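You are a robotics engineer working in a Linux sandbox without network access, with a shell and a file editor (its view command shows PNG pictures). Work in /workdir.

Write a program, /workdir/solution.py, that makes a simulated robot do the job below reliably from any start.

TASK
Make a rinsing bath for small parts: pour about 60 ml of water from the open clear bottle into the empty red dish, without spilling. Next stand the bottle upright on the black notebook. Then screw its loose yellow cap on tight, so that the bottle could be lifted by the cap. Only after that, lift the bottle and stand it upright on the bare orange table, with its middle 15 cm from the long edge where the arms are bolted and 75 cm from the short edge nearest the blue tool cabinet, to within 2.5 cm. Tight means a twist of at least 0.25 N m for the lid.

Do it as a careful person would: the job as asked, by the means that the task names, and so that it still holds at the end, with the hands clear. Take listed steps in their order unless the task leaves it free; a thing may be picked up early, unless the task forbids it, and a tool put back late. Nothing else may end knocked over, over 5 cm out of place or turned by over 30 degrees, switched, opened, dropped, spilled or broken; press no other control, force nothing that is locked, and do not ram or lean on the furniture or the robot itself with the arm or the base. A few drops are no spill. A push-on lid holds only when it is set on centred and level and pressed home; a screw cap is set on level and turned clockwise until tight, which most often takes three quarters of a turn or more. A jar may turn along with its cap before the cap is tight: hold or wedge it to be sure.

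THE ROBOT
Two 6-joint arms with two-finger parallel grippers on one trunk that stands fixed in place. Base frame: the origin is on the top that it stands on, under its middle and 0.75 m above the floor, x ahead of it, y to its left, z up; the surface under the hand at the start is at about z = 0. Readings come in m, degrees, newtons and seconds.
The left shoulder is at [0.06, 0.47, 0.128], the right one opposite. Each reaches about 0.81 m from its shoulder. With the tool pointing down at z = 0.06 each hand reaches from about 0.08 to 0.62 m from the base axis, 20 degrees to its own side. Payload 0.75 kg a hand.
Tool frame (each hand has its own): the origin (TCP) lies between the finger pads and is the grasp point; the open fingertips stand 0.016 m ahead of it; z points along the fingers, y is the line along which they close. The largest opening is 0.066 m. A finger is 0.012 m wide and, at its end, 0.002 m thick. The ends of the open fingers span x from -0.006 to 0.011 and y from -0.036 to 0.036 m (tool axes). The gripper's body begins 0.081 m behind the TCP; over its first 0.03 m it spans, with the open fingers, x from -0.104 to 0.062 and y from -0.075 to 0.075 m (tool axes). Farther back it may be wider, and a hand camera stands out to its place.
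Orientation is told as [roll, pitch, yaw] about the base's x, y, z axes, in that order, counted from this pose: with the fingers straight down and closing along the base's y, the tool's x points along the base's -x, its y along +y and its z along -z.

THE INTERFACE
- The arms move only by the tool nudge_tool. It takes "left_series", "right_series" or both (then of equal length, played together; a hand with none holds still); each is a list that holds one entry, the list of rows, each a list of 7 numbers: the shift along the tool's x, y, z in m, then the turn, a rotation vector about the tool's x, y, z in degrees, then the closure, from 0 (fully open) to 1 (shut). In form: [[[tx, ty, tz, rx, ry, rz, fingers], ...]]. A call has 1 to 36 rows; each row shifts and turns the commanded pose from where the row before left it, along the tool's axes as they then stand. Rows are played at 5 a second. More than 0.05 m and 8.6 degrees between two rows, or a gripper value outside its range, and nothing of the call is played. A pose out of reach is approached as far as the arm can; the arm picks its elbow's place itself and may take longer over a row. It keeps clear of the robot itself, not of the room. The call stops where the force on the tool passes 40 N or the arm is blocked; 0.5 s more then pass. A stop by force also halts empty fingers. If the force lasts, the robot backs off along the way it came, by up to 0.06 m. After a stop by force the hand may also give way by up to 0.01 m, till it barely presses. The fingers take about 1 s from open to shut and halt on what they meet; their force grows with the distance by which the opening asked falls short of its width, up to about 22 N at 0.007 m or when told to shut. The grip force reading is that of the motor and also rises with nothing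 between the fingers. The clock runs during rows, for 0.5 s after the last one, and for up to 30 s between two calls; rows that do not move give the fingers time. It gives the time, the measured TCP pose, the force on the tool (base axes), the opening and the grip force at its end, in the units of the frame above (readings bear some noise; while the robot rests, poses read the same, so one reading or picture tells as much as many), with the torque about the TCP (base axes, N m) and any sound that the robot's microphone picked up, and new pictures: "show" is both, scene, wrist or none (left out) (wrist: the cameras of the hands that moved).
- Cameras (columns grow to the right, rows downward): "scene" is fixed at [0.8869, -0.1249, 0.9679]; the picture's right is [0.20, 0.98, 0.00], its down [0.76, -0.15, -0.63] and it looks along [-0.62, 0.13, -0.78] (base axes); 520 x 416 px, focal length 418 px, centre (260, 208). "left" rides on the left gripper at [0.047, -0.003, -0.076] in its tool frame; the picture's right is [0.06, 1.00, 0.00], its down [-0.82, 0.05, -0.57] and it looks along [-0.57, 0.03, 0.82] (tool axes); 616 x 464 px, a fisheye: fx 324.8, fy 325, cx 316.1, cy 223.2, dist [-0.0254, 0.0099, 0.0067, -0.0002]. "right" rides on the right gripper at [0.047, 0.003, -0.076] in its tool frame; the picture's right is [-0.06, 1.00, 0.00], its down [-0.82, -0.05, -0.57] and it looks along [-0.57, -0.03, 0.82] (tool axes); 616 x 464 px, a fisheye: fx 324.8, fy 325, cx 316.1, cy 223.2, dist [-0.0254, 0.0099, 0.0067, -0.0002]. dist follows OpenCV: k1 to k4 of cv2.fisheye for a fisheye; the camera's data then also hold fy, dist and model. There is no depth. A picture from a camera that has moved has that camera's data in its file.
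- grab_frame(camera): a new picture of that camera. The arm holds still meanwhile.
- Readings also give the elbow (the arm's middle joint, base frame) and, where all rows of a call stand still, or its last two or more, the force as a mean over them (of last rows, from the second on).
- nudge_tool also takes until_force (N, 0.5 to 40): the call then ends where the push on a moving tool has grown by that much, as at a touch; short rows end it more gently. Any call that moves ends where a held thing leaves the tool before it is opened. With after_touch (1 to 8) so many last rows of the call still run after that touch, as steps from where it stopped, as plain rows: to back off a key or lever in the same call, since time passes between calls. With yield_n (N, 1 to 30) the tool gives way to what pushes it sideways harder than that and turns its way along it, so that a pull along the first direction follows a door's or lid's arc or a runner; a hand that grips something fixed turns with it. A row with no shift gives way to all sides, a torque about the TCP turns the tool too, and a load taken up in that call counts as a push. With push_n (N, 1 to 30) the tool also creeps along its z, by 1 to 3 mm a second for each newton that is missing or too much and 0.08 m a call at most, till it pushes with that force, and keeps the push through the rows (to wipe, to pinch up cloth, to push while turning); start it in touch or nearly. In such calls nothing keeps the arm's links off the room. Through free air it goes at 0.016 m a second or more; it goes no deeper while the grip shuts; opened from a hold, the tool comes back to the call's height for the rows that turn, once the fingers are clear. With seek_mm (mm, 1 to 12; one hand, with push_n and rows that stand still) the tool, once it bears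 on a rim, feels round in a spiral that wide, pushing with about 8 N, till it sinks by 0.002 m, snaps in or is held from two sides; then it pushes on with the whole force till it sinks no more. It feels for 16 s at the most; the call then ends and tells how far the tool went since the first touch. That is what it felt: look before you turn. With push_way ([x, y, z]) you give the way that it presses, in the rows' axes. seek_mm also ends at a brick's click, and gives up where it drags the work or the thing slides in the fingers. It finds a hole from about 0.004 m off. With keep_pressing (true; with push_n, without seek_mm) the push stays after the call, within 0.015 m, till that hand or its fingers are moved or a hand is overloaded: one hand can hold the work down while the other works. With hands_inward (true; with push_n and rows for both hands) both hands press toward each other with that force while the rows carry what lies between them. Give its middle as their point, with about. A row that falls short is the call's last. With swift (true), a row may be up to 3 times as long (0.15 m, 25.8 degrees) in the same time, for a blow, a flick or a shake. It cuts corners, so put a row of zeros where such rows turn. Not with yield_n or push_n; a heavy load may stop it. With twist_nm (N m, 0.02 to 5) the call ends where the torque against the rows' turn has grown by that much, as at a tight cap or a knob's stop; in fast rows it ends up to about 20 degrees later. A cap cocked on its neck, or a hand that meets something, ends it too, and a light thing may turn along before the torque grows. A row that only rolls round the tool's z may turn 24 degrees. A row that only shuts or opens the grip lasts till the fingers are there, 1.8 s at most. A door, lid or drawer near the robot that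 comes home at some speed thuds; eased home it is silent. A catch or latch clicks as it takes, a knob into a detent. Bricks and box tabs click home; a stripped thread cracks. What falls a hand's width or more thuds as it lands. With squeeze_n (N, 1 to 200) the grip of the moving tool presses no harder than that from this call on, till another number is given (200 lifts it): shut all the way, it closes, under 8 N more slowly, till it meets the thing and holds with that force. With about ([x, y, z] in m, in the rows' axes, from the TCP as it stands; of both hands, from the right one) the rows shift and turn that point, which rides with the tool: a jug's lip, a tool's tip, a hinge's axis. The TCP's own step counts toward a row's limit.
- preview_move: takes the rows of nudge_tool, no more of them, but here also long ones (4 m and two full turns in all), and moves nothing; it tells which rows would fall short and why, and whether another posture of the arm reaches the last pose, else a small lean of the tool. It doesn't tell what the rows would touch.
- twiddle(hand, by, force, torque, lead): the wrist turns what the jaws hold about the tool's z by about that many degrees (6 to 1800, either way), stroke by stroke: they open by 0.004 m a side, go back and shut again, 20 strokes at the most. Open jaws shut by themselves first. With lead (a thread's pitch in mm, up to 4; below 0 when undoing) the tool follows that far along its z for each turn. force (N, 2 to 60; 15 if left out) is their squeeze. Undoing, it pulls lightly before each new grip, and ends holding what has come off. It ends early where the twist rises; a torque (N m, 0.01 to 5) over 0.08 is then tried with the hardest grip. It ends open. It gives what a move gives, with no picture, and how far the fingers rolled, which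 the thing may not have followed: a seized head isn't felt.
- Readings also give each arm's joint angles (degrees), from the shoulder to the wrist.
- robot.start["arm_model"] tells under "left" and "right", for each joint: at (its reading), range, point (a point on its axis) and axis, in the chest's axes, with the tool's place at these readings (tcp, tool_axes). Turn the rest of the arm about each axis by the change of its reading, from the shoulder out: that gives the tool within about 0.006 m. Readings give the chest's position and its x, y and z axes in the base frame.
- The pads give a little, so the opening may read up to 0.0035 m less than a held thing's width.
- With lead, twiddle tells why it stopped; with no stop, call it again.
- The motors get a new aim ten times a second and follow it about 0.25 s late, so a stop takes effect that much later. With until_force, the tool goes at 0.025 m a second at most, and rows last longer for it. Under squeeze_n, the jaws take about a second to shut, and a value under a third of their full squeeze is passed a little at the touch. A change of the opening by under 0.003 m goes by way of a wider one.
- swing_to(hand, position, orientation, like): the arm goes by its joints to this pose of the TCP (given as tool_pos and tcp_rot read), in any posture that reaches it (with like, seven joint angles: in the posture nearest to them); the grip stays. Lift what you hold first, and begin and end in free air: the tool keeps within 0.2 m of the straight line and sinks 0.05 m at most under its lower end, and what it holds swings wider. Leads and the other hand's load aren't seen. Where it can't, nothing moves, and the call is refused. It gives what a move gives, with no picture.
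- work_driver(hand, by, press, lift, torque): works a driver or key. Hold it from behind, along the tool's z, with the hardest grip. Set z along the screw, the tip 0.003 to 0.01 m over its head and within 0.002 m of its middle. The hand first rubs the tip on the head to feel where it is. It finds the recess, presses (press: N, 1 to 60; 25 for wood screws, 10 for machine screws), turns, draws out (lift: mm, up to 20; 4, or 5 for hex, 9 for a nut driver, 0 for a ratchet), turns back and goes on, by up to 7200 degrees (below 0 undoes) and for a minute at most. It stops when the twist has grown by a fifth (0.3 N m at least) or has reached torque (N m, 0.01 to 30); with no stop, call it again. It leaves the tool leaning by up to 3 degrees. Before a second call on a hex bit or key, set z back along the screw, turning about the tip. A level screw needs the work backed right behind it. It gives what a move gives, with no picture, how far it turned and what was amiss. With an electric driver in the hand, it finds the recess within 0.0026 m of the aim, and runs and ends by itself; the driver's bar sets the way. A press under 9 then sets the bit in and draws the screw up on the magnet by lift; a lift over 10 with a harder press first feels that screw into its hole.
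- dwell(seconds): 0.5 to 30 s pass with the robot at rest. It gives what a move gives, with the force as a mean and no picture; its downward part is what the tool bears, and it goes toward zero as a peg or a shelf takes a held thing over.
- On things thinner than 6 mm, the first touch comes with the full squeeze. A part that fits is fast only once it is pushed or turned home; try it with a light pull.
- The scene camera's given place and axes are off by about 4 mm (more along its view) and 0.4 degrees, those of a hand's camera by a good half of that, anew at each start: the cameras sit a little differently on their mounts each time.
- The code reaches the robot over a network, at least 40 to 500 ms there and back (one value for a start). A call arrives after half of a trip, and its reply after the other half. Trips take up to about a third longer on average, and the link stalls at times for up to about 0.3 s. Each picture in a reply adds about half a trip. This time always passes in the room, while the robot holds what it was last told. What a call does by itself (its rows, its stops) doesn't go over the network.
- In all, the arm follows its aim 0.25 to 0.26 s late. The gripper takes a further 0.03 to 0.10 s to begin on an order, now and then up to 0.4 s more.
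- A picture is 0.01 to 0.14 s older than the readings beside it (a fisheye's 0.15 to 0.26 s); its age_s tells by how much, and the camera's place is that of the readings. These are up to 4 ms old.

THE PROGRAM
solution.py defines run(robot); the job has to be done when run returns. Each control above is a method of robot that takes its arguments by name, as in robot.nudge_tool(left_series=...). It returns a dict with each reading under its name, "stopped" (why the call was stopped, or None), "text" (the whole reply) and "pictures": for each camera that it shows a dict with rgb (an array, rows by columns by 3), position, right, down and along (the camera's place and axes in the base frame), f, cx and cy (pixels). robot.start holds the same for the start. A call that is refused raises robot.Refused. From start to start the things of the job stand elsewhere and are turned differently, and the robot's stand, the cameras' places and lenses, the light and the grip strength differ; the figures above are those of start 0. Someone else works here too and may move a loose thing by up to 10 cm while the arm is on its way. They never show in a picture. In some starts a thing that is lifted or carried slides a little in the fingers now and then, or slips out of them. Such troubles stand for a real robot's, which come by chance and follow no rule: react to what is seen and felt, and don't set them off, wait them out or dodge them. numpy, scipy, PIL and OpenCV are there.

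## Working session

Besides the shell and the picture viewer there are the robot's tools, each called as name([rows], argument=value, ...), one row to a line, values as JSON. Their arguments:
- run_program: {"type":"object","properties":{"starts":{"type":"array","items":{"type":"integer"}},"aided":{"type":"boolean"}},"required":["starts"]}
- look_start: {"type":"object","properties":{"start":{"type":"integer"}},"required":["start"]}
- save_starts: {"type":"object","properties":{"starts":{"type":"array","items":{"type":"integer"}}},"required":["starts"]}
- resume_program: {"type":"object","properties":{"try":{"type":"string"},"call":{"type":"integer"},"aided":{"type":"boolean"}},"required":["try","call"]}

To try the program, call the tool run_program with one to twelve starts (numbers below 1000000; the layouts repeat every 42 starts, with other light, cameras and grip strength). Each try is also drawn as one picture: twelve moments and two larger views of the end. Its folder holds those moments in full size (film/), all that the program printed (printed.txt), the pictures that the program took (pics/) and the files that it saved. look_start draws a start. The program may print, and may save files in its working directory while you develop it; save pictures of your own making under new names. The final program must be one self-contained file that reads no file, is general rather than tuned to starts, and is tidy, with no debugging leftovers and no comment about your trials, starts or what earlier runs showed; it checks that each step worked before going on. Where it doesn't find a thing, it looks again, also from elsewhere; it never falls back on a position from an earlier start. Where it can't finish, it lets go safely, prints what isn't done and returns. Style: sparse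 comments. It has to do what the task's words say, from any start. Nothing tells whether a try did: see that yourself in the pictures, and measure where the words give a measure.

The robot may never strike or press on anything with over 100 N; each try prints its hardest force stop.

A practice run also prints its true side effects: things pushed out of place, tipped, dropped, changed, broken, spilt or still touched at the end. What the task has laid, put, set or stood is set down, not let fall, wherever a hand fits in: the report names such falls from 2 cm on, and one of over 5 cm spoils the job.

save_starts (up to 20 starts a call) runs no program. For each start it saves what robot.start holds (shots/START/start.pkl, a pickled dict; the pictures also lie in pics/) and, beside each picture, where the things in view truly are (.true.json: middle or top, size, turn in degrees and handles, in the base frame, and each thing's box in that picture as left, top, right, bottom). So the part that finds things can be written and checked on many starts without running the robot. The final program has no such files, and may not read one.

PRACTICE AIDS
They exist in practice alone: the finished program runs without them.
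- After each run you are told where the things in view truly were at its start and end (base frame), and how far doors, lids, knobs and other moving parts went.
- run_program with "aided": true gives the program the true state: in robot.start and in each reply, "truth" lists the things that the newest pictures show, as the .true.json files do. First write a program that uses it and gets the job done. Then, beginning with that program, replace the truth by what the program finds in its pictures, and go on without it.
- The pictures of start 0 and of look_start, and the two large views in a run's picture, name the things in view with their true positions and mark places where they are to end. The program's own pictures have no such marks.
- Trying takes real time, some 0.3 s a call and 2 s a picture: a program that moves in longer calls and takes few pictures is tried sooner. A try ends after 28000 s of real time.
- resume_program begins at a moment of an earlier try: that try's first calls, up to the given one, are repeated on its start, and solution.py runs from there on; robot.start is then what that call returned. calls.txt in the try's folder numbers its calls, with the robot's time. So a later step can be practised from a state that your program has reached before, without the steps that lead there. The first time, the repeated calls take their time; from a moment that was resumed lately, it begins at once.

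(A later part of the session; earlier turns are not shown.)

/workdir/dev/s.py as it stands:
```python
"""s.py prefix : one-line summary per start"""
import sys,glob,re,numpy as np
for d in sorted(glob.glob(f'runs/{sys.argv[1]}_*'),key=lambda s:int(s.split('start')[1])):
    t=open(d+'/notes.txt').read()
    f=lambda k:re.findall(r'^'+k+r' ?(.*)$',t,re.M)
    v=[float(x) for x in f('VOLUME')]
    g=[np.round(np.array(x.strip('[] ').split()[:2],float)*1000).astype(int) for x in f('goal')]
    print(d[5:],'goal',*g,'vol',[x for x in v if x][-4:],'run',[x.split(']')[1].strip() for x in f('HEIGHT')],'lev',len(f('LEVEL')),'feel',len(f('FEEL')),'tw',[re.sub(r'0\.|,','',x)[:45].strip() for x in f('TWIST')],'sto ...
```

run_program(starts=[211,212,213,214,215,216,217,218,219,220,221,222], aided=true)

```text
start 211: the program ran to its end; ended at 534 s after 403 calls; force stops 0; side effects: none; picture: runs/045_start211/film.png
truly, at the start (base frame, m): water bottle middle [0.051, -0.126, 0.107], turned 157.0 degrees; red parts dish middle [0.252, -0.379, 0.023], turned -157.0 degrees; notebook middle [0.308, -0.24, 0.013], turned 180.0 degrees; table front strip top [-0.01, 0.2, 0.0], turned -90.0 degrees; front port wheel middle [0.405, 0.426, 0.144], turned to -0.0 degrees (shut 0.0, open 360.0); mouse cord middle [0.337, 0.5, 0.006]; mouse scroll wheel middle [0.316, 0.294, 0.025], turned to 0.0 degrees (shut 0.0, open 360.0); deck screw middle [0.56, 0.223, 0.347], turned -90.0 degrees; computer mouse middle [0.307, 0.263, 0.019], turned -106.0 degrees; small cutting mat middle [0.44, -0.226, 0.005], turned -89.0 degrees; rear port wheel middle [0.354, -0.04, 0.178], turned to -0.0 degrees (shut 0.0, open 360.0); pliers middle [0.239, -0.628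, 0.008], turned -10.0 degrees; short cross screwdriver middle [0.646, -0.477, 0.017], turned -3.0 degrees; medium flat screwdriver middle [0.659, -0.507, 0.017], turned -3.0 degrees; pendant reverse key middle [0.256, 0.791, 0.033], slid to -0.0 (shut 0.0, open 0.002); large cutting mat middle [0.575, -0.209, 0.002], turned -89.0 degrees
truly, at the end (base frame, m): water bottle middle [-0.009, -0.195, 0.107], turned 42.0 degrees; red parts dish middle [0.252, -0.379, 0.023], turned -157.0 degrees; notebook middle [0.309, -0.239, 0.013], turned 179.0 degrees; table front strip top [-0.01, 0.2, 0.0], turned -90.0 degrees; front port wheel middle [0.405, 0.426, 0.144], turned to -0.0 degrees (shut 0.0, open 360.0); mouse cord middle [0.337, 0.5, 0.006]; mouse scroll wheel middle [0.316, 0.294, 0.025], turned to 0.0 degrees (shut 0.0, open 360.0); rear port wheel middle [0.354, -0.04, 0.178], turned to -0.0 degrees (shut 0.0, open 360.0); deck screw middle [0.56, 0.223, 0.347], turned -90.0 degrees; small cutting mat middle [0.44, -0.226, 0.005], turned -89.0 degrees; computer mouse middle [0.307, 0.263, 0.019], turned -106.0 degrees; lid middle [-0.009, -0.195, 0.21], turned 58.0 degrees; pliers middle [0.239, -0.628, 0.008], turned -10.0 degrees; short cross screwdriver middle [0.646, -0.477, 0.017], turned -3.0 degrees; large cutting mat middle [0.575, -0.209, 0.002], turned -89.0 degrees; medium flat screwdriver middle [0.659, -0.507, 0.017], turned -3.0 degrees
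truly, parts that move: front port wheel turns from 0 (shut) to 360 (open) degrees: -0 at the start, -0 to -0 on the way, -0 at the end; mouse scroll wheel turns from 0 (shut) to 360 (open) degrees: 0 at the start, 0 to 0 on the way, 0 at the end; rear port wheel turns from 0 (shut) to 360 (open) degrees: -0 at the start, -0 to -0 on the way, -0 at the end; pendant reverse key slides from 0 (shut) to 2 (open) mm: -0 at the start, -0 to -0 on the way, -0 at the end; red stop button slides from 0 (shut) to 6 (open) mm: 0 at the start, 0 to 0 on the way, 0 at the end
* locate cap the bottle is not at its place
ok 57 20 0.36

start 212: the program ran to its end; ended at 509 s after 336 calls; force stops 0; side effects: none; picture: runs/045_start212/film.png
truly, at the start (base frame, m): water bottle middle [0.059, -0.169, 0.107], turned 93.0 degrees; red parts dish middle [0.23, -0.308, 0.023], turned -90.0 degrees; notebook middle [0.399, -0.361, 0.013], turned 7.0 degrees; table front strip top [0.04, 0.2, 0.0], turned -90.0 degrees; front port wheel middle [0.455, 0.426, 0.144], turned to -0.0 degrees (shut 0.0, open 360.0); mouse cord middle [0.387, 0.5, 0.006]; rear port wheel middle [0.404, -0.04, 0.178], turned to -0.0 degrees (shut 0.0, open 360.0); mouse scroll wheel middle [0.366, 0.294, 0.025], turned to 0.0 degrees (shut 0.0, open 360.0); computer mouse middle [0.357, 0.263, 0.019], turned -106.0 degrees; lid middle [0.08, -0.25, 0.007], turned -90.0 degrees; green wire spool middle [0.572, 0.425, 0.056], turned -90.0 degrees; small cutting mat middle [0.49, -0.226, 0.005], turned -89.0 degrees
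truly, at the end (base frame, m): water bottle middle [0.05, -0.193, 0.107], turned 8.0 degrees; red parts dish middle [0.23, -0.307, 0.023], turned -90.0 degrees; notebook middle [0.4, -0.36, 0.013], turned 6.0 degrees; table front strip top [0.04, 0.2, 0.0], turned -90.0 degrees; front port wheel middle [0.455, 0.426, 0.144], turned to -0.0 degrees (shut 0.0, open 360.0); lid middle [0.05, -0.193, 0.21], turned 92.0 degrees; rear port wheel middle [0.404, -0.04, 0.178], turned to -0.0 degrees (shut 0.0, open 360.0); mouse cord middle [0.387, 0.5, 0.006]; computer mouse middle [0.357, 0.263, 0.019], turned -106.0 degrees; small cutting mat middle [0.49, -0.226, 0.005], turned -89.0 degrees
truly, parts that move: front port wheel turns from 0 (shut) to 360 (open) degrees: -0 at the start, -0 to -0 on the way, -0 at the end; rear port wheel turns from 0 (shut) to 360 (open) degrees: -0 at the start, -0 to -0 on the way, -0 at the end; mouse scroll wheel turns from 0 (shut) to 360 (open) degrees: 0 at the start, 0 to 0 on the way, 0 at the end
ok 62 -18 0.345

start 213: the program ran to its end; ended at 718 s after 476 calls; force stops 0; side effects: none; picture: runs/045_start213/film.png
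truly, at the start (base frame, m): water bottle middle [0.1, -0.127, 0.107], turned -123.0 degrees; red parts dish middle [0.23, -0.358, 0.023], turned -90.0 degrees; notebook middle [0.409, -0.338, 0.013], turned 121.0 degrees; table front strip top [0.04, 0.15, 0.0], turned -90.0 degrees; front port wheel middle [0.455, 0.376, 0.144], turned to -0.0 degrees (shut 0.0, open 360.0); mouse cord middle [0.387, 0.45, 0.006]; rear port wheel middle [0.404, -0.09, 0.178], turned to -0.0 degrees (shut 0.0, open 360.0); small cutting mat middle [0.49, -0.276, 0.005], turned -89.0 degrees; mouse scroll wheel middle [0.365, 0.244, 0.025], turned to 0.0 degrees (shut 0.0, open 360.0); lid middle [0.08, -0.3, 0.007], turned -90.0 degrees; pendant reverse key middle [0.306, 0.741, 0.033], slid to -0.0 (shut 0.0, open 0.002); computer mouse middle [0.357, 0.213, 0.019], turned -106.0 degrees; pendant power knob middle [0.259, 0.764, 0.037], turned to 0.0 degrees (shut 0.0, open 90.0); pendant spin key middle [0.302, 0.77, 0.033], slid to -0.0 (shut 0.0, open 0.002); pliers middle [0.289, -0.678, 0.008], turned -10.0 degrees; radio pendant middle [0.327, 0.774, 0.015], turned -82.0 degrees
truly, at the end (base frame, m): water bottle middle [0.045, -0.25, 0.107], turned 125.0 degrees; red parts dish middle [0.23, -0.357, 0.023], turned -90.0 degrees; notebook middle [0.41, -0.338, 0.013], turned 120.0 degrees; table front strip top [0.04, 0.15, 0.0], turned -90.0 degrees; front port wheel middle [0.455, 0.376, 0.144], turned to -0.0 degrees (shut 0.0, open 360.0); lid middle [0.045, -0.25, 0.21], turned 59.0 degrees; mouse cord middle [0.387, 0.45, 0.006]; rear port wheel middle [0.404, -0.09, 0.178], turned to -0.0 degrees (shut 0.0, open 360.0); mouse scroll wheel middle [0.365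, 0.244, 0.025], turned to 0.0 degrees (shut 0.0, open 360.0); small cutting mat middle [0.49, -0.276, 0.005], turned -89.0 degrees; pendant reverse key middle [0.306, 0.741, 0.033], slid to -0.0 (shut 0.0, open 0.002); computer mouse middle [0.357, 0.213, 0.019], turned -106.0 degrees; pliers middle [0.289, -0.678, 0.008], turned -10.0 degrees; radio pendant middle [0.327, 0.774, 0.015], turned -82.0 degrees
truly, parts that move: front port wheel turns from 0 (shut) to 360 (open) degrees: -0 at the start, -0 to -0 on the way, -0 at the end; rear port wheel turns from 0 (shut) to 360 (open) degrees: -0 at the start, -0 to -0 on the way, -0 at the end; mouse scroll wheel turns from 0 (shut) to 360 (open) degrees: 0 at the start, 0 to 0 on the way, 0 at the end; pendant reverse key slides from 0 (shut) to 2 (open) mm: -0 at the start, -0 to -0 on the way, -0 at the end; pendant power knob turns from 0 (shut) to 90 (open) degrees: 0 at the start, 0 to 0 on the way, 0 at the end; pendant spin key slides from 0 (shut) to 2 (open) mm: -0 at the start, -0 to -0 on the way, -0 at the end; pendant forward key slides from 0 (shut) to 2 (open) mm: -0 at the start, -0 to -0 on the way, -0 at the end
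* take bottle the bottle has slid in the fingers
* locate cap the bottle is not at its place
* take bottle the bottle has slid in the fingers
ok 61 -18 0.375

start 214: the program ran to its end; ended at 488 s after 317 calls; force stops 0; side effects: none; picture: runs/045_start214/film.png
truly, at the start (base frame, m): water bottle middle [0.105, -0.22, 0.107], turned -74.0 degrees; red parts dish middle [0.246, -0.307, 0.023], turned -92.0 degrees; notebook middle [0.388, -0.263, 0.013], turned 11.0 degrees; table front strip top [0.04, 0.15, 0.0], turned -90.0 degrees; front port wheel middle [0.455, 0.376, 0.144], turned to -0.0 degrees (shut 0.0, open 360.0); mouse cord middle [0.387, 0.45, 0.006]; mouse scroll wheel middle [0.365, 0.244, 0.025], turned to 0.0 degrees (shut 0.0, open 360.0); small cutting mat middle [0.49, -0.276, 0.005], turned -89.0 degrees; green wire spool middle [0.572, 0.375, 0.056], turned -90.0 degrees; pliers middle [0.289, -0.678, 0.008], turned -10.0 degrees; rear port wheel middle [0.404, -0.09, 0.178], turned to -0.0 degrees (shut 0.0, open 360.0); pendant reverse key middle [0.306, 0.741, 0.033], slid to -0.0 (shut 0.0, open 0.002); computer mouse middle [0.357, 0.213, 0.019], turned -106.0 degrees; pendant power knob middle [0.259, 0.764, 0.037], turned to 0.0 degrees (shut 0.0, open 90.0); pendant spin key middle [0.302, 0.77, 0.033], slid to -0.0 (shut 0.0, open 0.002); short cross screwdriver middle [0.696, -0.527, 0.017], turned -3.0 degrees
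truly, at the end (base frame, m): water bottle middle [0.053, -0.247, 0.107], turned -152.0 degrees; red parts dish middle [0.246, -0.307, 0.023], turned -92.0 degrees; notebook middle [0.388, -0.263, 0.013], turned 11.0 degrees; table front strip top [0.04, 0.15, 0.0], turned -90.0 degrees; front port wheel middle [0.455, 0.376, 0.144], turned to -0.0 degrees (shut 0.0, open 360.0); mouse cord middle [0.387, 0.45, 0.006]; mouse scroll wheel middle [0.365, 0.244, 0.025], turned to 0.0 degrees (shut 0.0, open 360.0); small cutting mat middle [0.49, -0.276, 0.005], turned -89.0 degrees; lid middle [0.053, -0.247, 0.21], turned 91.0 degrees; rear port wheel middle [0.404, -0.09, 0.178], turned to -0.0 degrees (shut 0.0, open 360.0); green wire spool middle [0.572, 0.375, 0.056], turned -90.0 degrees; pliers middle [0.289, -0.678, 0.008], turned -10.0 degrees; computer mouse middle [0.357, 0.213, 0.019], turned -106.0 degrees; short cross screwdriver middle [0.696, -0.527, 0.017], turned -3.0 degrees; medium flat screwdriver middle [0.709, -0.557, 0.017], turned -3.0 degrees; marker pen middle [0.27, -0.755, 0.009], turned -6.0 degrees
truly, parts that move: front port wheel turns from 0 (shut) to 360 (open) degrees: -0 at the start, -0 to -0 on the way, -0 at the end; mouse scroll wheel turns from 0 (shut) to 360 (open) degrees: 0 at the start, 0 to 0 on the way, 0 at the end; rear port wheel turns from 0 (shut) to 360 (open) degrees: -0 at the start, -0 to -0 on the way, -0 at the end; pendant reverse key slides from 0 (shut) to 2 (open) mm: -0 at the start, -0 to -0 on the way, -0 at the end; pendant power knob turns from 0 (shut) to 90 (open) degrees: 0 at the start, 0 to 0 on the way, 0 at the end; pendant spin key slides from 0 (shut) to 2 (open) mm: -0 at the start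, -0 to -0 on the way, -0 at the end; pendant forward key slides from 0 (shut) to 2 (open) mm: -0 at the start, -0 to -0 on the way, -0 at the end; red stop button slides from 0 (shut) to 6 (open) mm: 0 at the start, 0 to 0 on the way, 0 at the end
ok 62 -18 0.345

start 215: the program ran to its end; ended at 473 s after 319 calls; force stops 0; side effects: none; picture: runs/045_start215/film.png
truly, at the start (base frame, m): water bottle middle [0.119, -0.184, 0.107], turned -64.0 degrees; red parts dish middle [0.274, -0.418, 0.023], turned 15.0 degrees; notebook middle [0.461, -0.253, 0.013], turned -130.0 degrees; table front strip top [0.04, 0.15, 0.0], turned -90.0 degrees; front port wheel middle [0.455, 0.376, 0.144], turned to -0.0 degrees (shut 0.0, open 360.0); mouse cord middle [0.387, 0.45, 0.006]; mouse scroll wheel middle [0.365, 0.244, 0.025], turned to 0.0 degrees (shut 0.0, open 360.0); small cutting mat middle [0.49, -0.276, 0.005], turned -89.0 degrees; rear port wheel middle [0.404, -0.09, 0.178], turned to -0.0 degrees (shut 0.0, open 360.0); green wire spool middle [0.572, 0.375, 0.056], turned -90.0 degrees; pliers middle [0.289, -0.678, 0.008], turned -10.0 degrees; pendant reverse key middle [0.306, 0.741, 0.033], slid to -0.0 (shut 0.0, open 0.002); computer mouse middle [0.357, 0.213, 0.019], turned -106.0 degrees; pendant power knob middle [0.259, 0.764, 0.037], turned to 0.0 degrees (shut 0.0, open 90.0); pendant spin key middle [0.302, 0.77, 0.033], slid to -0.0 (shut 0.0, open 0.002); radio pendant middle [0.327, 0.774, 0.015], turned -82.0 degrees
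truly, at the end (base frame, m): water bottle middle [0.057, -0.251, 0.107], turned -146.0 degrees; red parts dish middle [0.274, -0.418, 0.023], turned 15.0 degrees; notebook middle [0.462, -0.252, 0.013], turned -130.0 degrees; table front strip top [0.04, 0.15, 0.0], turned -90.0 degrees; front port wheel middle [0.455, 0.376, 0.144], turned to -0.0 degrees (shut 0.0, open 360.0); mouse cord middle [0.387, 0.45, 0.006]; lid middle [0.057, -0.251, 0.21], turned 90.0 degrees; rear port wheel middle [0.404, -0.09, 0.178], turned to -0.0 degrees (shut 0.0, open 360.0); small cutting mat middle [0.49, -0.276, 0.005], turned -89.0 degrees; mouse scroll wheel middle [0.365, 0.244, 0.025], turned to 0.0 degrees (shut 0.0, open 360.0); green wire spool middle [0.572, 0.375, 0.056], turned -90.0 degrees; pliers middle [0.289, -0.678, 0.008], turned -10.0 degrees; computer mouse middle [0.357, 0.213, 0.019], turned -106.0 degrees; short cross screwdriver middle [0.696, -0.527, 0.017], turned -3.0 degrees; medium flat screwdriver middle [0.709, -0.557, 0.017], turned -3.0 degrees
truly, parts that move: front port wheel turns from 0 (shut) to 360 (open) degrees: -0 at the start, -0 to -0 on the way, -0 at the end; mouse scroll wheel turns from 0 (shut) to 360 (open) degrees: 0 at the start, 0 to 0 on the way, 0 at the end; rear port wheel turns from 0 (shut) to 360 (open) degrees: -0 at the start, -0 to -0 on the way, -0 at the end; pendant reverse key slides from 0 (shut) to 2 (open) mm: -0 at the start, -0 to -0 on the way, -0 at the end; pendant power knob turns from 0 (shut) to 90 (open) degrees: 0 at the start, 0 to 0 on the way, 0 at the end; pendant spin key slides from 0 (shut) to 2 (open) mm: -0 at the start, -0 to -0 on the way, -0 at the end; pendant forward key slides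 from 0 (shut) to 2 (open) mm: -0 at the start, -0 to -0 on the way, -0 at the end; battery isolator knob turns from 0 (shut) to 90 (open) degrees: 90 at the start, 90 to 90 on the way, 90 at the end
ok 60 -18 0.335

start 216: the program ran to its end; ended at 933 s after 637 calls; force stops 0; side effects: none; picture: runs/045_start216/film.png
truly, at the start (base frame, m): water bottle middle [0.117, -0.117, 0.107], turned 84.0 degrees; red parts dish middle [0.23, -0.358, 0.023], turned -90.0 degrees; notebook middle [0.469, -0.394, 0.013], turned 23.0 degrees; table front strip top [0.04, 0.15, 0.0], turned -90.0 degrees; front port wheel middle [0.455, 0.376, 0.144], turned to -0.0 degrees (shut 0.0, open 360.0); rear port wheel middle [0.404, -0.09, 0.178], turned to -0.0 degrees (shut 0.0, open 360.0); mouse cord middle [0.387, 0.45, 0.006]; lid middle [0.08, -0.3, 0.007], turned -90.0 degrees; mouse scroll wheel middle [0.365, 0.244, 0.025], turned to 0.0 degrees (shut 0.0, open 360.0); green wire spool middle [0.572, 0.375, 0.056], turned -90.0 degrees; pendant reverse key middle [0.306, 0.741, 0.033], slid to -0.0 (shut 0.0, open 0.002); small cutting mat middle [0.49, -0.276, 0.005], turned -89.0 degrees; computer mouse middle [0.357, 0.213, 0.019], turned -106.0 degrees; pendant power knob middle [0.259, 0.764, 0.037], turned to 0.0 degrees (shut 0.0, open 90.0); pendant spin key middle [0.302, 0.77, 0.033], slid to -0.0 (shut 0.0, open 0.002); radio pendant middle [0.327, 0.774, 0.015], turned -82.0 degrees
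truly, at the end (base frame, m): water bottle middle [0.479, -0.387, 0.125], turned 12.0 degrees; red parts dish middle [0.23, -0.358, 0.023], turned -90.0 degrees; notebook middle [0.469, -0.394, 0.013], turned 23.0 degrees; table front strip top [0.04, 0.15, 0.0], turned -90.0 degrees; front port wheel middle [0.455, 0.376, 0.144], turned to -0.0 degrees (shut 0.0, open 360.0); lid middle [0.08, -0.288, 0.007], turned -92.0 degrees; mouse cord middle [0.387, 0.45, 0.006]; rear port wheel middle [0.404, -0.09, 0.178], turned to -0.0 degrees (shut 0.0, open 360.0); green wire spool middle [0.572, 0.375, 0.056], turned -90.0 degrees; computer mouse middle [0.357, 0.213, 0.019], turned -106.0 degrees; pendant power knob middle [0.259, 0.764, 0.037], turned to 0.0 degrees (shut 0.0, open 90.0); radio pendant middle [0.327, 0.774, 0.015], turned -82.0 degrees
truly, parts that move: front port wheel turns from 0 (shut) to 360 (open) degrees: -0 at the start, -0 to -0 on the way, -0 at the end; rear port wheel turns from 0 (shut) to 360 (open) degrees: -0 at the start, -0 to -0 on the way, -0 at the end; mouse scroll wheel turns from 0 (shut) to 360 (open) degrees: 0 at the start, 0 to 0 on the way, 0 at the end; pendant reverse key slides from 0 (shut) to 2 (open) mm: -0 at the start, -0 to -0 on the way, -0 at the end; pendant power knob turns from 0 (shut) to 90 (open) degrees: 0 at the start, 0 to 0 on the way, 0 at the end; pendant spin key slides from 0 (shut) to 2 (open) mm: -0 at the start, -0 to -0 on the way, -0 at the end; pendant forward key slides from 0 (shut) to 2 (open) mm: -0 at the start, -0 to -0 on the way, -0 at the end; drill chuck turns from 0 (shut) to 360 (open) degrees: -0 at the start, -0 to -0 on the way, -0 at the end
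* take cap the cap is not to be seen in the fingers
* seat cap the cap is not to be seen in the fingers
* take cap the cap is not to be seen in the fingers
* take cap the cap is not to be seen in the fingers
* take cap the cap is not to be seen in the fingers
* seat cap the cap is not to be seen in the fingers
Not done: screw the cap on tight; stand the bottle at its place on the table (the cap is not to be seen in the fingers).

start 217: the program ran to its end; ended at 477 s after 353 calls; force stops 0; side effects: none; picture: runs/045_start217/film.png
truly, at the start (base frame, m): water bottle middle [0.083, -0.105, 0.107], turned 88.0 degrees; red parts dish middle [0.26, -0.427, 0.023], turned -56.0 degrees; notebook middle [0.46, -0.406, 0.013], turned -50.0 degrees; table front strip top [0.04, 0.15, 0.0], turned -90.0 degrees; front port wheel middle [0.455, 0.376, 0.144], turned to -0.0 degrees (shut 0.0, open 360.0); mouse cord middle [0.387, 0.45, 0.006]; rear port wheel middle [0.404, -0.09, 0.178], turned to -0.0 degrees (shut 0.0, open 360.0); mouse scroll wheel middle [0.365, 0.244, 0.025], turned to 0.0 degrees (shut 0.0, open 360.0); lid middle [0.08, -0.3, 0.007], turned -90.0 degrees; small cutting mat middle [0.49, -0.276, 0.005], turned -89.0 degrees; pendant reverse key middle [0.306, 0.741, 0.033], slid to -0.0 (shut 0.0, open 0.002); computer mouse middle [0.357, 0.213, 0.019], turned -106.0 degrees; pendant power knob middle [0.259, 0.764, 0.037], turned to 0.0 degrees (shut 0.0, open 90.0); pliers middle [0.289, -0.678, 0.008], turned -10.0 degrees; pendant spin key middle [0.302, 0.77, 0.033], slid to -0.0 (shut 0.0, open 0.002); radio pendant middle [0.327, 0.774, 0.015], turned -82.0 degrees
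truly, at the end (base frame, m): water bottle middle [0.054, -0.258, 0.107], turned 14.0 degrees; red parts dish middle [0.261, -0.427, 0.023], turned -56.0 degrees; notebook middle [0.46, -0.406, 0.013], turned -51.0 degrees; table front strip top [0.04, 0.15, 0.0], turned -90.0 degrees; front port wheel middle [0.455, 0.376, 0.144], turned to -0.0 degrees (shut 0.0, open 360.0); lid middle [0.054, -0.258, 0.21], turned 82.0 degrees; mouse cord middle [0.387, 0.45, 0.006]; rear port wheel middle [0.404, -0.09, 0.178], turned to -0.0 degrees (shut 0.0, open 360.0); small cutting mat middle [0.49, -0.276, 0.005], turned -89.0 degrees; computer mouse middle [0.357, 0.213, 0.019], turned -106.0 degrees; pliers middle [0.289, -0.678, 0.008], turned -10.0 degrees
truly, parts that move: front port wheel turns from 0 (shut) to 360 (open) degrees: -0 at the start, -0 to -0 on the way, -0 at the end; rear port wheel turns from 0 (shut) to 360 (open) degrees: -0 at the start, -0 to -0 on the way, -0 at the end; mouse scroll wheel turns from 0 (shut) to 360 (open) degrees: 0 at the start, 0 to 0 on the way, 0 at the end; pendant reverse key slides from 0 (shut) to 2 (open) mm: -0 at the start, -0 to -0 on the way, -0 at the end; pendant power knob turns from 0 (shut) to 90 (open) degrees: 0 at the start, 0 to 0 on the way, 0 at the end; pendant spin key slides from 0 (shut) to 2 (open) mm: -0 at the start, -0 to -0 on the way, -0 at the end; pendant forward key slides from 0 (shut) to 2 (open) mm: -0 at the start, -0 to -0 on the way, -0 at the end; drill chuck turns from 0 (shut) to 360 (open) degrees: -0 at the start, -0 to -0 on the way, -0 at the end
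ok 62 -18 0.395

start 218: the program ran to its end; ended at 592 s after 448 calls; force stops 0; side effects: none; picture: runs/045_start218/film.png
truly, at the start (base frame, m): water bottle middle [0.109, -0.211, 0.107], turned 18.0 degrees; red parts dish middle [0.23, -0.358, 0.023], turned -90.0 degrees; notebook middle [0.399, -0.236, 0.013], turned -62.0 degrees; table front strip top [0.04, 0.15, 0.0], turned -90.0 degrees; front port wheel middle [0.455, 0.376, 0.144], turned to -0.0 degrees (shut 0.0, open 360.0); mouse cord middle [0.387, 0.45, 0.006]; rear port wheel middle [0.404, -0.09, 0.178], turned to -0.0 degrees (shut 0.0, open 360.0); mouse scroll wheel middle [0.365, 0.244, 0.025], turned to 0.0 degrees (shut 0.0, open 360.0); green wire spool middle [0.572, 0.375, 0.056], turned -90.0 degrees; pendant reverse key middle [0.306, 0.741, 0.033], slid to -0.0 (shut 0.0, open 0.002); small cutting mat middle [0.49, -0.276, 0.005], turned -89.0 degrees; lid middle [0.08, -0.3, 0.007], turned -90.0 degrees; computer mouse middle [0.357, 0.213, 0.019], turned -106.0 degrees; pendant power knob middle [0.259, 0.764, 0.037], turned to 0.0 degrees (shut 0.0, open 90.0); pendant spin key middle [0.302, 0.77, 0.033], slid to -0.0 (shut 0.0, open 0.002); pliers middle [0.289, -0.678, 0.008], turned -10.0 degrees
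truly, at the end (base frame, m): water bottle middle [0.046, -0.256, 0.107], turned -55.0 degrees; red parts dish middle [0.23, -0.357, 0.023], turned -90.0 degrees; notebook middle [0.4, -0.236, 0.013], turned -62.0 degrees; table front strip top [0.04, 0.15, 0.0], turned -90.0 degrees; front port wheel middle [0.455, 0.376, 0.144], turned to -0.0 degrees (shut 0.0, open 360.0); lid middle [0.046, -0.256, 0.21], turned 99.0 degrees; mouse cord middle [0.387, 0.45, 0.006]; rear port wheel middle [0.404, -0.09, 0.178], turned to -0.0 degrees (shut 0.0, open 360.0); small cutting mat middle [0.49, -0.276, 0.005], turned -89.0 degrees; green wire spool middle [0.572, 0.375, 0.056], turned -90.0 degrees; computer mouse middle [0.357, 0.213, 0.019], turned -106.0 degrees; pliers middle [0.289, -0.678, 0.008], turned -10.0 degrees
truly, parts that move: front port wheel turns from 0 (shut) to 360 (open) degrees: -0 at the start, -0 to -0 on the way, -0 at the end; rear port wheel turns from 0 (shut) to 360 (open) degrees: -0 at the start, -0 to -0 on the way, -0 at the end; mouse scroll wheel turns from 0 (shut) to 360 (open) degrees: 0 at the start, 0 to 0 on the way, 0 at the end; pendant reverse key slides from 0 (shut) to 2 (open) mm: -0 at the start, -0 to -0 on the way, -0 at the end; pendant power knob turns from 0 (shut) to 90 (open) degrees: 0 at the start, 0 to 0 on the way, 0 at the end; pendant spin key slides from 0 (shut) to 2 (open) mm: -0 at the start, -0 to -0 on the way, -0 at the end; red stop button slides from 0 (shut) to 6 (open) mm: 0 at the start, 0 to 0 on the way, 0 at the end; battery isolator knob turns from 0 (shut) to 90 (open) degrees: 90 at the start, 90 to 90 on the way, 90 at the end
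* take bottle the bottle has slid in the fingers
ok 62 -18 0.34

start 219: the program ran to its end; ended at 479 s after 313 calls; force stops 0; side effects: none; picture: runs/045_start219/film.png
truly, at the start (base frame, m): water bottle middle [0.128, -0.079, 0.107], turned 120.0 degrees; red parts dish middle [0.23, -0.358, 0.023], turned -90.0 degrees; notebook middle [0.424, -0.33, 0.013], turned -43.0 degrees; table front strip top [0.04, 0.15, 0.0], turned -90.0 degrees; front port wheel middle [0.455, 0.376, 0.144], turned to -0.0 degrees (shut 0.0, open 360.0); rear port wheel middle [0.404, -0.09, 0.178], turned to -0.0 degrees (shut 0.0, open 360.0); mouse cord middle [0.387, 0.45, 0.006]; small cutting mat middle [0.49, -0.276, 0.005], turned -89.0 degrees; mouse scroll wheel middle [0.365, 0.244, 0.025], turned to 0.0 degrees (shut 0.0, open 360.0); pendant reverse key middle [0.306, 0.741, 0.033], slid to -0.0 (shut 0.0, open 0.002); computer mouse middle [0.357, 0.213, 0.019], turned -106.0 degrees; pendant power knob middle [0.259, 0.764, 0.037], turned to 0.0 degrees (shut 0.0, open 90.0); pendant spin key middle [0.302, 0.77, 0.033], slid to -0.0 (shut 0.0, open 0.002); lid middle [0.08, -0.3, 0.007], turned -90.0 degrees; radio pendant middle [0.327, 0.774, 0.015], turned -82.0 degrees; large cutting mat middle [0.625, -0.259, 0.002], turned -89.0 degrees
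truly, at the end (base frame, m): water bottle middle [0.056, -0.251, 0.107], turned 40.0 degrees; red parts dish middle [0.23, -0.358, 0.023], turned -90.0 degrees; notebook middle [0.425, -0.33, 0.013], turned -44.0 degrees; table front strip top [0.04, 0.15, 0.0], turned -90.0 degrees; front port wheel middle [0.455, 0.376, 0.144], turned to -0.0 degrees (shut 0.0, open 360.0); rear port wheel middle [0.404, -0.09, 0.178], turned to -0.0 degrees (shut 0.0, open 360.0); lid middle [0.056, -0.251, 0.21], turned 86.0 degrees; mouse cord middle [0.387, 0.45, 0.006]; small cutting mat middle [0.49, -0.276, 0.005], turned -89.0 degrees; mouse scroll wheel middle [0.365, 0.244, 0.025], turned to 0.0 degrees (shut 0.0, open 360.0); computer mouse middle [0.357, 0.213, 0.019], turned -106.0 degrees; deck screw middle [0.61, -0.012, 0.347], turned -90.0 degrees; radio pendant middle [0.327, 0.774, 0.015], turned -82.0 degrees; large cutting mat middle [0.625, -0.259, 0.002], turned -89.0 degrees
truly, parts that move: front port wheel turns from 0 (shut) to 360 (open) degrees: -0 at the start, -0 to -0 on the way, -0 at the end; rear port wheel turns from 0 (shut) to 360 (open) degrees: -0 at the start, -0 to -0 on the way, -0 at the end; mouse scroll wheel turns from 0 (shut) to 360 (open) degrees: 0 at the start, 0 to 0 on the way, 0 at the end; pendant reverse key slides from 0 (shut) to 2 (open) mm: -0 at the start, -0 to -0 on the way, -0 at the end; pendant power knob turns from 0 (shut) to 90 (open) degrees: 0 at the start, 0 to 0 on the way, 0 at the end; pendant spin key slides from 0 (shut) to 2 (open) mm: -0 at the start, -0 to -0 on the way, -0 at the end; pendant forward key slides from 0 (shut) to 2 (open) mm: -0 at the start, -0 to -0 on the way, -0 at the end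; red stop button slides from 0 (shut) to 6 (open) mm: 0 at the start, 0 to 0 on the way, 0 at the end
ok 62 -18 0.37

start 220: the program ran to its end; ended at 448 s after 315 calls; force stops 0; side effects: none; picture: runs/045_start220/film.png
truly, at the start (base frame, m): water bottle middle [0.138, -0.098, 0.107], turned 14.0 degrees; red parts dish middle [0.23, -0.358, 0.023], turned -90.0 degrees; notebook middle [0.407, -0.276, 0.013], turned 133.0 degrees; table front strip top [0.04, 0.15, 0.0], turned -90.0 degrees; front port wheel middle [0.455, 0.376, 0.144], turned to -0.0 degrees (shut 0.0, open 360.0); rear port wheel middle [0.404, -0.09, 0.178], turned to -0.0 degrees (shut 0.0, open 360.0); mouse cord middle [0.387, 0.45, 0.006]; small cutting mat middle [0.49, -0.276, 0.005], turned -89.0 degrees; mouse scroll wheel middle [0.365, 0.244, 0.025], turned to 0.0 degrees (shut 0.0, open 360.0); pendant reverse key middle [0.306, 0.741, 0.033], slid to -0.0 (shut 0.0, open 0.002); lid middle [0.08, -0.3, 0.007], turned -90.0 degrees; computer mouse middle [0.357, 0.213, 0.019], turned -106.0 degrees; pendant power knob middle [0.259, 0.764, 0.037], turned to 0.0 degrees (shut 0.0, open 90.0); pendant spin key middle [0.302, 0.77, 0.033], slid to -0.0 (shut 0.0, open 0.002); radio pendant middle [0.327, 0.774, 0.015], turned -82.0 degrees; pendant forward key middle [0.298, 0.8, 0.033], slid to -0.0 (shut 0.0, open 0.002)
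truly, at the end (base frame, m): water bottle middle [0.053, -0.256, 0.107], turned -62.0 degrees; red parts dish middle [0.23, -0.357, 0.023], turned -90.0 degrees; notebook middle [0.408, -0.276, 0.013], turned 132.0 degrees; table front strip top [0.04, 0.15, 0.0], turned -90.0 degrees; front port wheel middle [0.455, 0.376, 0.144], turned to -0.0 degrees (shut 0.0, open 360.0); rear port wheel middle [0.404, -0.09, 0.178], turned to -0.0 degrees (shut 0.0, open 360.0); lid middle [0.053, -0.256, 0.21], turned 100.0 degrees; mouse cord middle [0.387, 0.45, 0.006]; small cutting mat middle [0.49, -0.276, 0.005], turned -89.0 degrees; computer mouse middle [0.357, 0.213, 0.019], turned -106.0 degrees; deck screw middle [0.61, -0.012, 0.347], turned -90.0 degrees; large cutting mat middle [0.625, -0.259, 0.002], turned -89.0 degrees
truly, parts that move: front port wheel turns from 0 (shut) to 360 (open) degrees: -0 at the start, -0 to -0 on the way, -0 at the end; rear port wheel turns from 0 (shut) to 360 (open) degrees: -0 at the start, -0 to -0 on the way, -0 at the end; mouse scroll wheel turns from 0 (shut) to 360 (open) degrees: 0 at the start, 0 to 0 on the way, 0 at the end; pendant reverse key slides from 0 (shut) to 2 (open) mm: -0 at the start, -0 to -0 on the way, -0 at the end; pendant power knob turns from 0 (shut) to 90 (open) degrees: 0 at the start, 0 to 0 on the way, 0 at the end; pendant spin key slides from 0 (shut) to 2 (open) mm: -0 at the start, -0 to -0 on the way, -0 at the end; pendant forward key slides from 0 (shut) to 2 (open) mm: -0 at the start, -0 to -0 on the way, -0 at the end; battery isolator knob turns from 0 (shut) to 90 (open) degrees: 90 at the start, 90 to 90 on the way, 90 at the end
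ok 58 -18 0.35

start 221: the program ran to its end; ended at 477 s after 317 calls; force stops 1, the hardest at 40 N; side effects: none; picture: runs/045_start221/film.png
truly, at the start (base frame, m): water bottle middle [0.128, -0.075, 0.107], turned -2.0 degrees; red parts dish middle [0.23, -0.357, 0.023], turned -90.0 degrees; notebook middle [0.433, -0.254, 0.013], turned 60.0 degrees; table front strip top [0.04, 0.15, 0.0], turned -90.0 degrees; front port wheel middle [0.455, 0.376, 0.144], turned to -0.0 degrees (shut 0.0, open 360.0); mouse cord middle [0.387, 0.45, 0.006]; pliers middle [0.29, -0.678, 0.008], turned -10.0 degrees; mouse scroll wheel middle [0.365, 0.244, 0.025], turned to 0.0 degrees (shut 0.0, open 360.0); pendant reverse key middle [0.306, 0.741, 0.033], slid to -0.0 (shut 0.0, open 0.002); small cutting mat middle [0.49, -0.276, 0.005], turned -89.0 degrees; computer mouse middle [0.357, 0.213, 0.019], turned -106.0 degrees; pendant power knob middle [0.258, 0.764, 0.037], turned to 0.0 degrees (shut 0.0, open 90.0); marker pen middle [0.27, -0.755, 0.009], turned -6.0 degrees; pendant spin key middle [0.302, 0.77, 0.033], slid to -0.0 (shut 0.0, open 0.002); rear port wheel middle [0.404, -0.09, 0.178], turned to -0.0 degrees (shut 0.0, open 360.0); battery pack middle [0.47, -0.77, 0.024], turned -80.0 degrees
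truly, at the end (base frame, m): water bottle middle [0.055, -0.254, 0.107], turned -76.0 degrees; red parts dish middle [0.23, -0.357, 0.023], turned -90.0 degrees; notebook middle [0.434, -0.253, 0.013], turned 59.0 degrees; table front strip top [0.04, 0.15, 0.0], turned -90.0 degrees; front port wheel middle [0.455, 0.376, 0.144], turned to -0.0 degrees (shut 0.0, open 360.0); mouse cord middle [0.387, 0.45, 0.006]; lid middle [0.055, -0.254, 0.21], turned 97.0 degrees; pliers middle [0.29, -0.678, 0.008], turned -10.0 degrees; mouse scroll wheel middle [0.365, 0.244, 0.025], turned to 0.0 degrees (shut 0.0, open 360.0); small cutting mat middle [0.49, -0.276, 0.005], turned -89.0 degrees; computer mouse middle [0.357, 0.213, 0.019], turned -106.0 degrees; pendant reverse key middle [0.306, 0.741, 0.033], slid to -0.0 (shut 0.0, open 0.002); rear port wheel middle [0.404, -0.09, 0.178], turned to -0.0 degrees (shut 0.0, open 360.0); marker pen middle [0.27, -0.755, 0.009], turned -6.0 degrees; pendant power knob middle [0.258, 0.764, 0.037], turned to 0.0 degrees (shut 0.0, open 90.0); pendant spin key middle [0.302, 0.77, 0.033], slid to -0.0 (shut 0.0, open 0.002)
truly, parts that move: front port wheel turns from 0 (shut) to 360 (open) degrees: -0 at the start, -0 to -0 on the way, -0 at the end; mouse scroll wheel turns from 0 (shut) to 360 (open) degrees: 0 at the start, 0 to 0 on the way, 0 at the end; pendant reverse key slides from 0 (shut) to 2 (open) mm: -0 at the start, -0 to -0 on the way, -0 at the end; pendant power knob turns from 0 (shut) to 90 (open) degrees: 0 at the start, 0 to 0 on the way, 0 at the end; pendant spin key slides from 0 (shut) to 2 (open) mm: -0 at the start, -0 to -0 on the way, -0 at the end; rear port wheel turns from 0 (shut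) to 360 (open) degrees: -0 at the start, -0 to -0 on the way, -0 at the end; pendant forward key slides from 0 (shut) to 2 (open) mm: -0 at the start, -0 to -0 on the way, -0 at the end; red stop button slides from 0 (shut) to 6 (open) mm: 0 at the start, 0 to 0 on the way, 0 at the end
ok 57 -18 0.38

start 222: the program ran to its end; ended at 483 s after 346 calls; force stops 0; side effects: none; picture: runs/045_start222/film.png
truly, at the start (base frame, m): water bottle middle [0.118, -0.082, 0.107], turned -144.0 degrees; red parts dish middle [0.298, -0.404, 0.023], turned -91.0 degrees; notebook middle [0.471, -0.307, 0.013], turned -108.0 degrees; table front strip top [0.04, 0.15, 0.0], turned -90.0 degrees; front port wheel middle [0.455, 0.376, 0.144], turned to -0.0 degrees (shut 0.0, open 360.0); rear port wheel middle [0.404, -0.09, 0.178], turned to -0.0 degrees (shut 0.0, open 360.0); mouse cord middle [0.387, 0.45, 0.006]; small cutting mat middle [0.49, -0.276, 0.005], turned -89.0 degrees; mouse scroll wheel middle [0.365, 0.244, 0.025], turned to 0.0 degrees (shut 0.0, open 360.0); lid middle [0.08, -0.3, 0.007], turned -90.0 degrees; pendant reverse key middle [0.306, 0.741, 0.033], slid to -0.0 (shut 0.0, open 0.002); computer mouse middle [0.357, 0.213, 0.019], turned -106.0 degrees; pendant power knob middle [0.259, 0.764, 0.037], turned to 0.0 degrees (shut 0.0, open 90.0); pendant spin key middle [0.302, 0.77, 0.033], slid to -0.0 (shut 0.0, open 0.002); radio pendant middle [0.327, 0.774, 0.015], turned -82.0 degrees; pendant forward key middle [0.298, 0.8, 0.033], slid to -0.0 (shut 0.0, open 0.002)
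truly, at the end (base frame, m): water bottle middle [0.058, -0.257, 0.107], turned 131.0 degrees; red parts dish middle [0.298, -0.404, 0.023], turned -91.0 degrees; notebook middle [0.471, -0.307, 0.013], turned -109.0 degrees; table front strip top [0.04, 0.15, 0.0], turned -90.0 degrees; front port wheel middle [0.455, 0.376, 0.144], turned to -0.0 degrees (shut 0.0, open 360.0); lid middle [0.058, -0.257, 0.21], turned 89.0 degrees; rear port wheel middle [0.404, -0.09, 0.178], turned to -0.0 degrees (shut 0.0, open 360.0); mouse cord middle [0.387, 0.45, 0.006]; small cutting mat middle [0.49, -0.276, 0.005], turned -89.0 degrees; computer mouse middle [0.357, 0.213, 0.019], turned -106.0 degrees; radio pendant middle [0.327, 0.774, 0.015], turned -82.0 degrees
truly, parts that move: front port wheel turns from 0 (shut) to 360 (open) degrees: -0 at the start, -0 to -0 on the way, -0 at the end; rear port wheel turns from 0 (shut) to 360 (open) degrees: -0 at the start, -0 to -0 on the way, -0 at the end; mouse scroll wheel turns from 0 (shut) to 360 (open) degrees: 0 at the start, 0 to 0 on the way, 0 at the end; pendant reverse key slides from 0 (shut) to 2 (open) mm: -0 at the start, -0 to -0 on the way, -0 at the end; pendant power knob turns from 0 (shut) to 90 (open) degrees: 0 at the start, 0 to 0 on the way, 0 at the end; pendant spin key slides from 0 (shut) to 2 (open) mm: -0 at the start, -0 to -0 on the way, -0 at the end; pendant forward key slides from 0 (shut) to 2 (open) mm: -0 at the start, -0 to -0 on the way, -0 at the end; battery isolator knob turns from 0 (shut) to 90 (open) degrees: 90 at the start, 90 to 90 on the way, 90 at the end
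ok 60 -18 0.395
```

```bash
cd /workdir; python dev/s.py 045; grep -n -B4 "^FAILED" runs/045_start216/notes.txt | cut -c1-200; cat dev/pics.py
```

```text
045_start211 goal [   4 -204] vol [39.6, 57.0] run ['2.6 0.1'] lev 0 feel 13 tw ['-18 [27 29 35 29]', '20 [37 35 34 34]'] stops 0
045_start212 goal [  51 -202] vol [40.3, 50.5, 53.4, 61.8] run ['3.2 0.17'] lev 0 feel 14 tw ['-18 [24 38 31 37]'] stops 0
045_start213 goal [  53 -253] vol [18.1, 36.7, 61.3] run ['4.2 0.16'] lev 1 feel 12 tw ['-18 [35 36 39 35]'] stops 0
045_start214 goal [  45 -248] vol [20.9, 54.8, 62.1] run ['2.1 0.17'] lev 0 feel 15 tw ['-18 [33 36 32 36]'] stops 0
045_start215 goal [  53 -251] vol [24.4, 53.1, 60.0] run ['2.2 0.02'] lev 0 feel 11 tw ['-18 [31 36 29 28]'] stops 0
045_start216 goal [  47 -251] vol [26.4, 49.5, 53.5, 58.1] run [] lev 0 feel 0 tw [] stops 0
045_start217 goal [  63 -253] vol [39.8, 55.7, 53.4, 62.4] run ['3.5 0.01'] lev 1 feel 12 tw ['-18 [41 38 4 35]'] stops 0
045_start218 goal [  48 -255] vol [20.3, 26.3, 61.8] run ['2.1 0.07'] lev 1 feel 59 tw ['-18 [3 35 32 36]'] stops 0
045_start219 goal [  52 -253] vol [41.4, 45.2, 61.8] run ['4.0 0.17'] lev 0 feel 14 tw ['-18 [27 35 39 33]'] stops 0
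045_start220 goal [  60 -259] vol [42.9, 55.0, 55.1, 58.5] run ['3.2 0.04'] lev 0 feel 13 tw ['-18 [32 32 34 36]'] stops 0
045_start221 goal [  59 -254] vol [18.7, 45.4, 57.4] run ['2.5 0.07'] lev 0 feel 16 tw ['-18 [39 37 38 33] stopped in row 2 (right han'] stops 3
045_start222 goal [  39 -254] vol [35.9, 42.7, 52.5, 60.3] run ['4.4 0.15'] lev 0 feel 15 tw ['-18 [43 36 36 41]'] stops 0
378-  . 1 r t 344.7 p [ 0.0767 -0.3033  0.0141] e [0.  0.4 0.3] [-0.1 -0.  -0. ] q [ 84.3 -18.7 154.6   1.1  42.9   2.3] F [0.5, 0.9, 5.2] Tz 0.02 S [0 0 0] lag [ 0.18  0.42  0.21  0.82 -0.05 -0.33] w
379-  pic 48 right ('bottle', [0.479, -0.387, 0.125], 12.0, 0) ('lid', [0.08, -0.3, 0.007], -90.0, 0)
380-    cap [ 0.0765 -0.3034  0.0011] 0.6 0.95
381-SEE CAP None
382:FAILED the cap is not to be seen in the fingers
--
487-  . 1 r t 445.9 p [ 0.4701 -0.391   0.3119] e [0.1 0.1 0.6] [-0.3 -0.5  0.2] q [ 10.7  16.6  50.9   1.5 111.8  82.7] F [-18.0, -2.5, -12.4] Tz 0.07 S [0 0 0] lag [-0.05  0.15  0.26 -0.69 -0.68  0.
488-  pic 62 right ('bottle', [0.479, -0.387, 0.125], 12.0, 0) ('lid', [0.475, -0.389, 0.303], 115.0, 1)
489-    cap [ 0.4707 -0.3922  0.2989] 0.6 0.93
490-SEE CAP None
491:FAILED the cap is not to be seen in the fingers
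--
612-  . 4 r t 567.8 p [ 0.0733 -0.3006  0.0372] e [1.2 5.6 8.1] [ 1.4 -0.  -0.2] q [ 85.6 -21.8 150.9   0.9  51.1   2.5] F [1.0, 1.5, -10.8] Tz -0.01 S [0 0 0] lag [-0.17 -1.46 -0.08  1.1   0.34 -1.26
613-  pic 76 right ('bottle', [0.479, -0.387, 0.125], 12.0, 0) ('lid', [0.076, -0.299, 0.03], -90.0, 2)
614-    cap [ 0.0725 -0.3012  0.0241] 0.6 1.0
615-SEE CAP None
616:FAILED the cap is not to be seen in the fingers
--
736-  . 1 r t 682.1 p [ 0.0741 -0.2943  0.0148] e [ 0.  -0.  -0.3] [-0.1  0.3 -0.2] q [ 85.7 -17.1 153.    0.6  42.8   2.4] F [1.3, 1.0, 10.6] Tz -0.02 S [0 0 0] lag [ 0.22 -0.4   0.89  1.51  0.32 -1.
737-  pic 89 right ('bottle', [0.479, -0.387, 0.125], 12.0, 0) ('lid', [0.077, -0.291, 0.007], -90.0, 0)
738-    cap [ 0.0736 -0.2946  0.0013] 0.6 0.98
739-SEE CAP None
740:FAILED the cap is not to be seen in the fingers
--
833-  . 4 r t 770.5 p [ 0.0677 -0.3006  0.0366] e [0.6 6.  8.5] [ 1.7  0.3 -0.2] q [ 87.8 -21.6 150.9   0.5  51.1   2.9] F [0.2, 1.8, -10.7] Tz -0.02 S [0 0 0] lag [ 0.12 -2.01 -0.04  1.5   0.97 -1.25
834-  pic 101 right ('bottle', [0.479, -0.387, 0.125], 12.0, 0) ('lid', [0.071, -0.299, 0.03], -91.0, 2)
835-    cap [ 0.0672 -0.3013  0.0239] 0.6 1.0
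836-SEE CAP None
837:FAILED the cap is not to be seen in the fingers
--
968-  . 1 r t 897.1 p [ 0.4688 -0.3911  0.3132] e [ 0.9  0.5 -0.7] [-0.2 -0.3  0. ] q [ 10.8  16.2  51.2   1.3 111.6  82.5] F [-17.5, -2.6, -11.0] Tz 0.07 S [0 0 0] lag [-0.4  -0.13  0.75 -0.42 -0.62 
969-  pic 116 right ('bottle', [0.479, -0.387, 0.125], 12.0, 0) ('lid', [0.473, -0.388, 0.304], 112.0, 0)
970-    cap [ 0.4688 -0.3918  0.2996] 0.6 1.0
971-SEE CAP None
972:FAILED the cap is not to be seen in the fingers
"""pics.py run_dir(s) -t tag -i idx,idx -s scale -c cols -z x0,y0,x1,y1"""
from lab import *
import argparse
P=argparse.ArgumentParser(); P.add_argument('dirs',nargs='+'); P.add_argument('-t'); P.add_argument('-i'); P.add_argument('-s',type=float,default=0.5); P.add_argument('-c',type=int,default=4); P.add_argument('-z'); P.add_argument('--side'); A=P.parse_args()
ims=[];lb=[]
for d in A.dirs:
    L=list(enumerate(load(f'runs/{d}/log.pkl')))
    if A.t: L=[e for e in L if e[1]['tag'] in A.t.split(',')]
    if A.side: L=[e for e in L if e[1]['side']==A.side]
    if A.i: L=[L[int(i)] for i in A.i.split(',') if -len(L)<=int(i)<len(L)]
    for i,e in L:
        z=[int(x) for x in A.z.split(',')] if A.z else [0,0,616,464]
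        ims.append(zoom(e['pic']['rgb'],*z,A.s)); lb.append(f"{d.split('start')[1]}:{i} {e['tag']}")
tile(ims,A.c,labels=lb)
```

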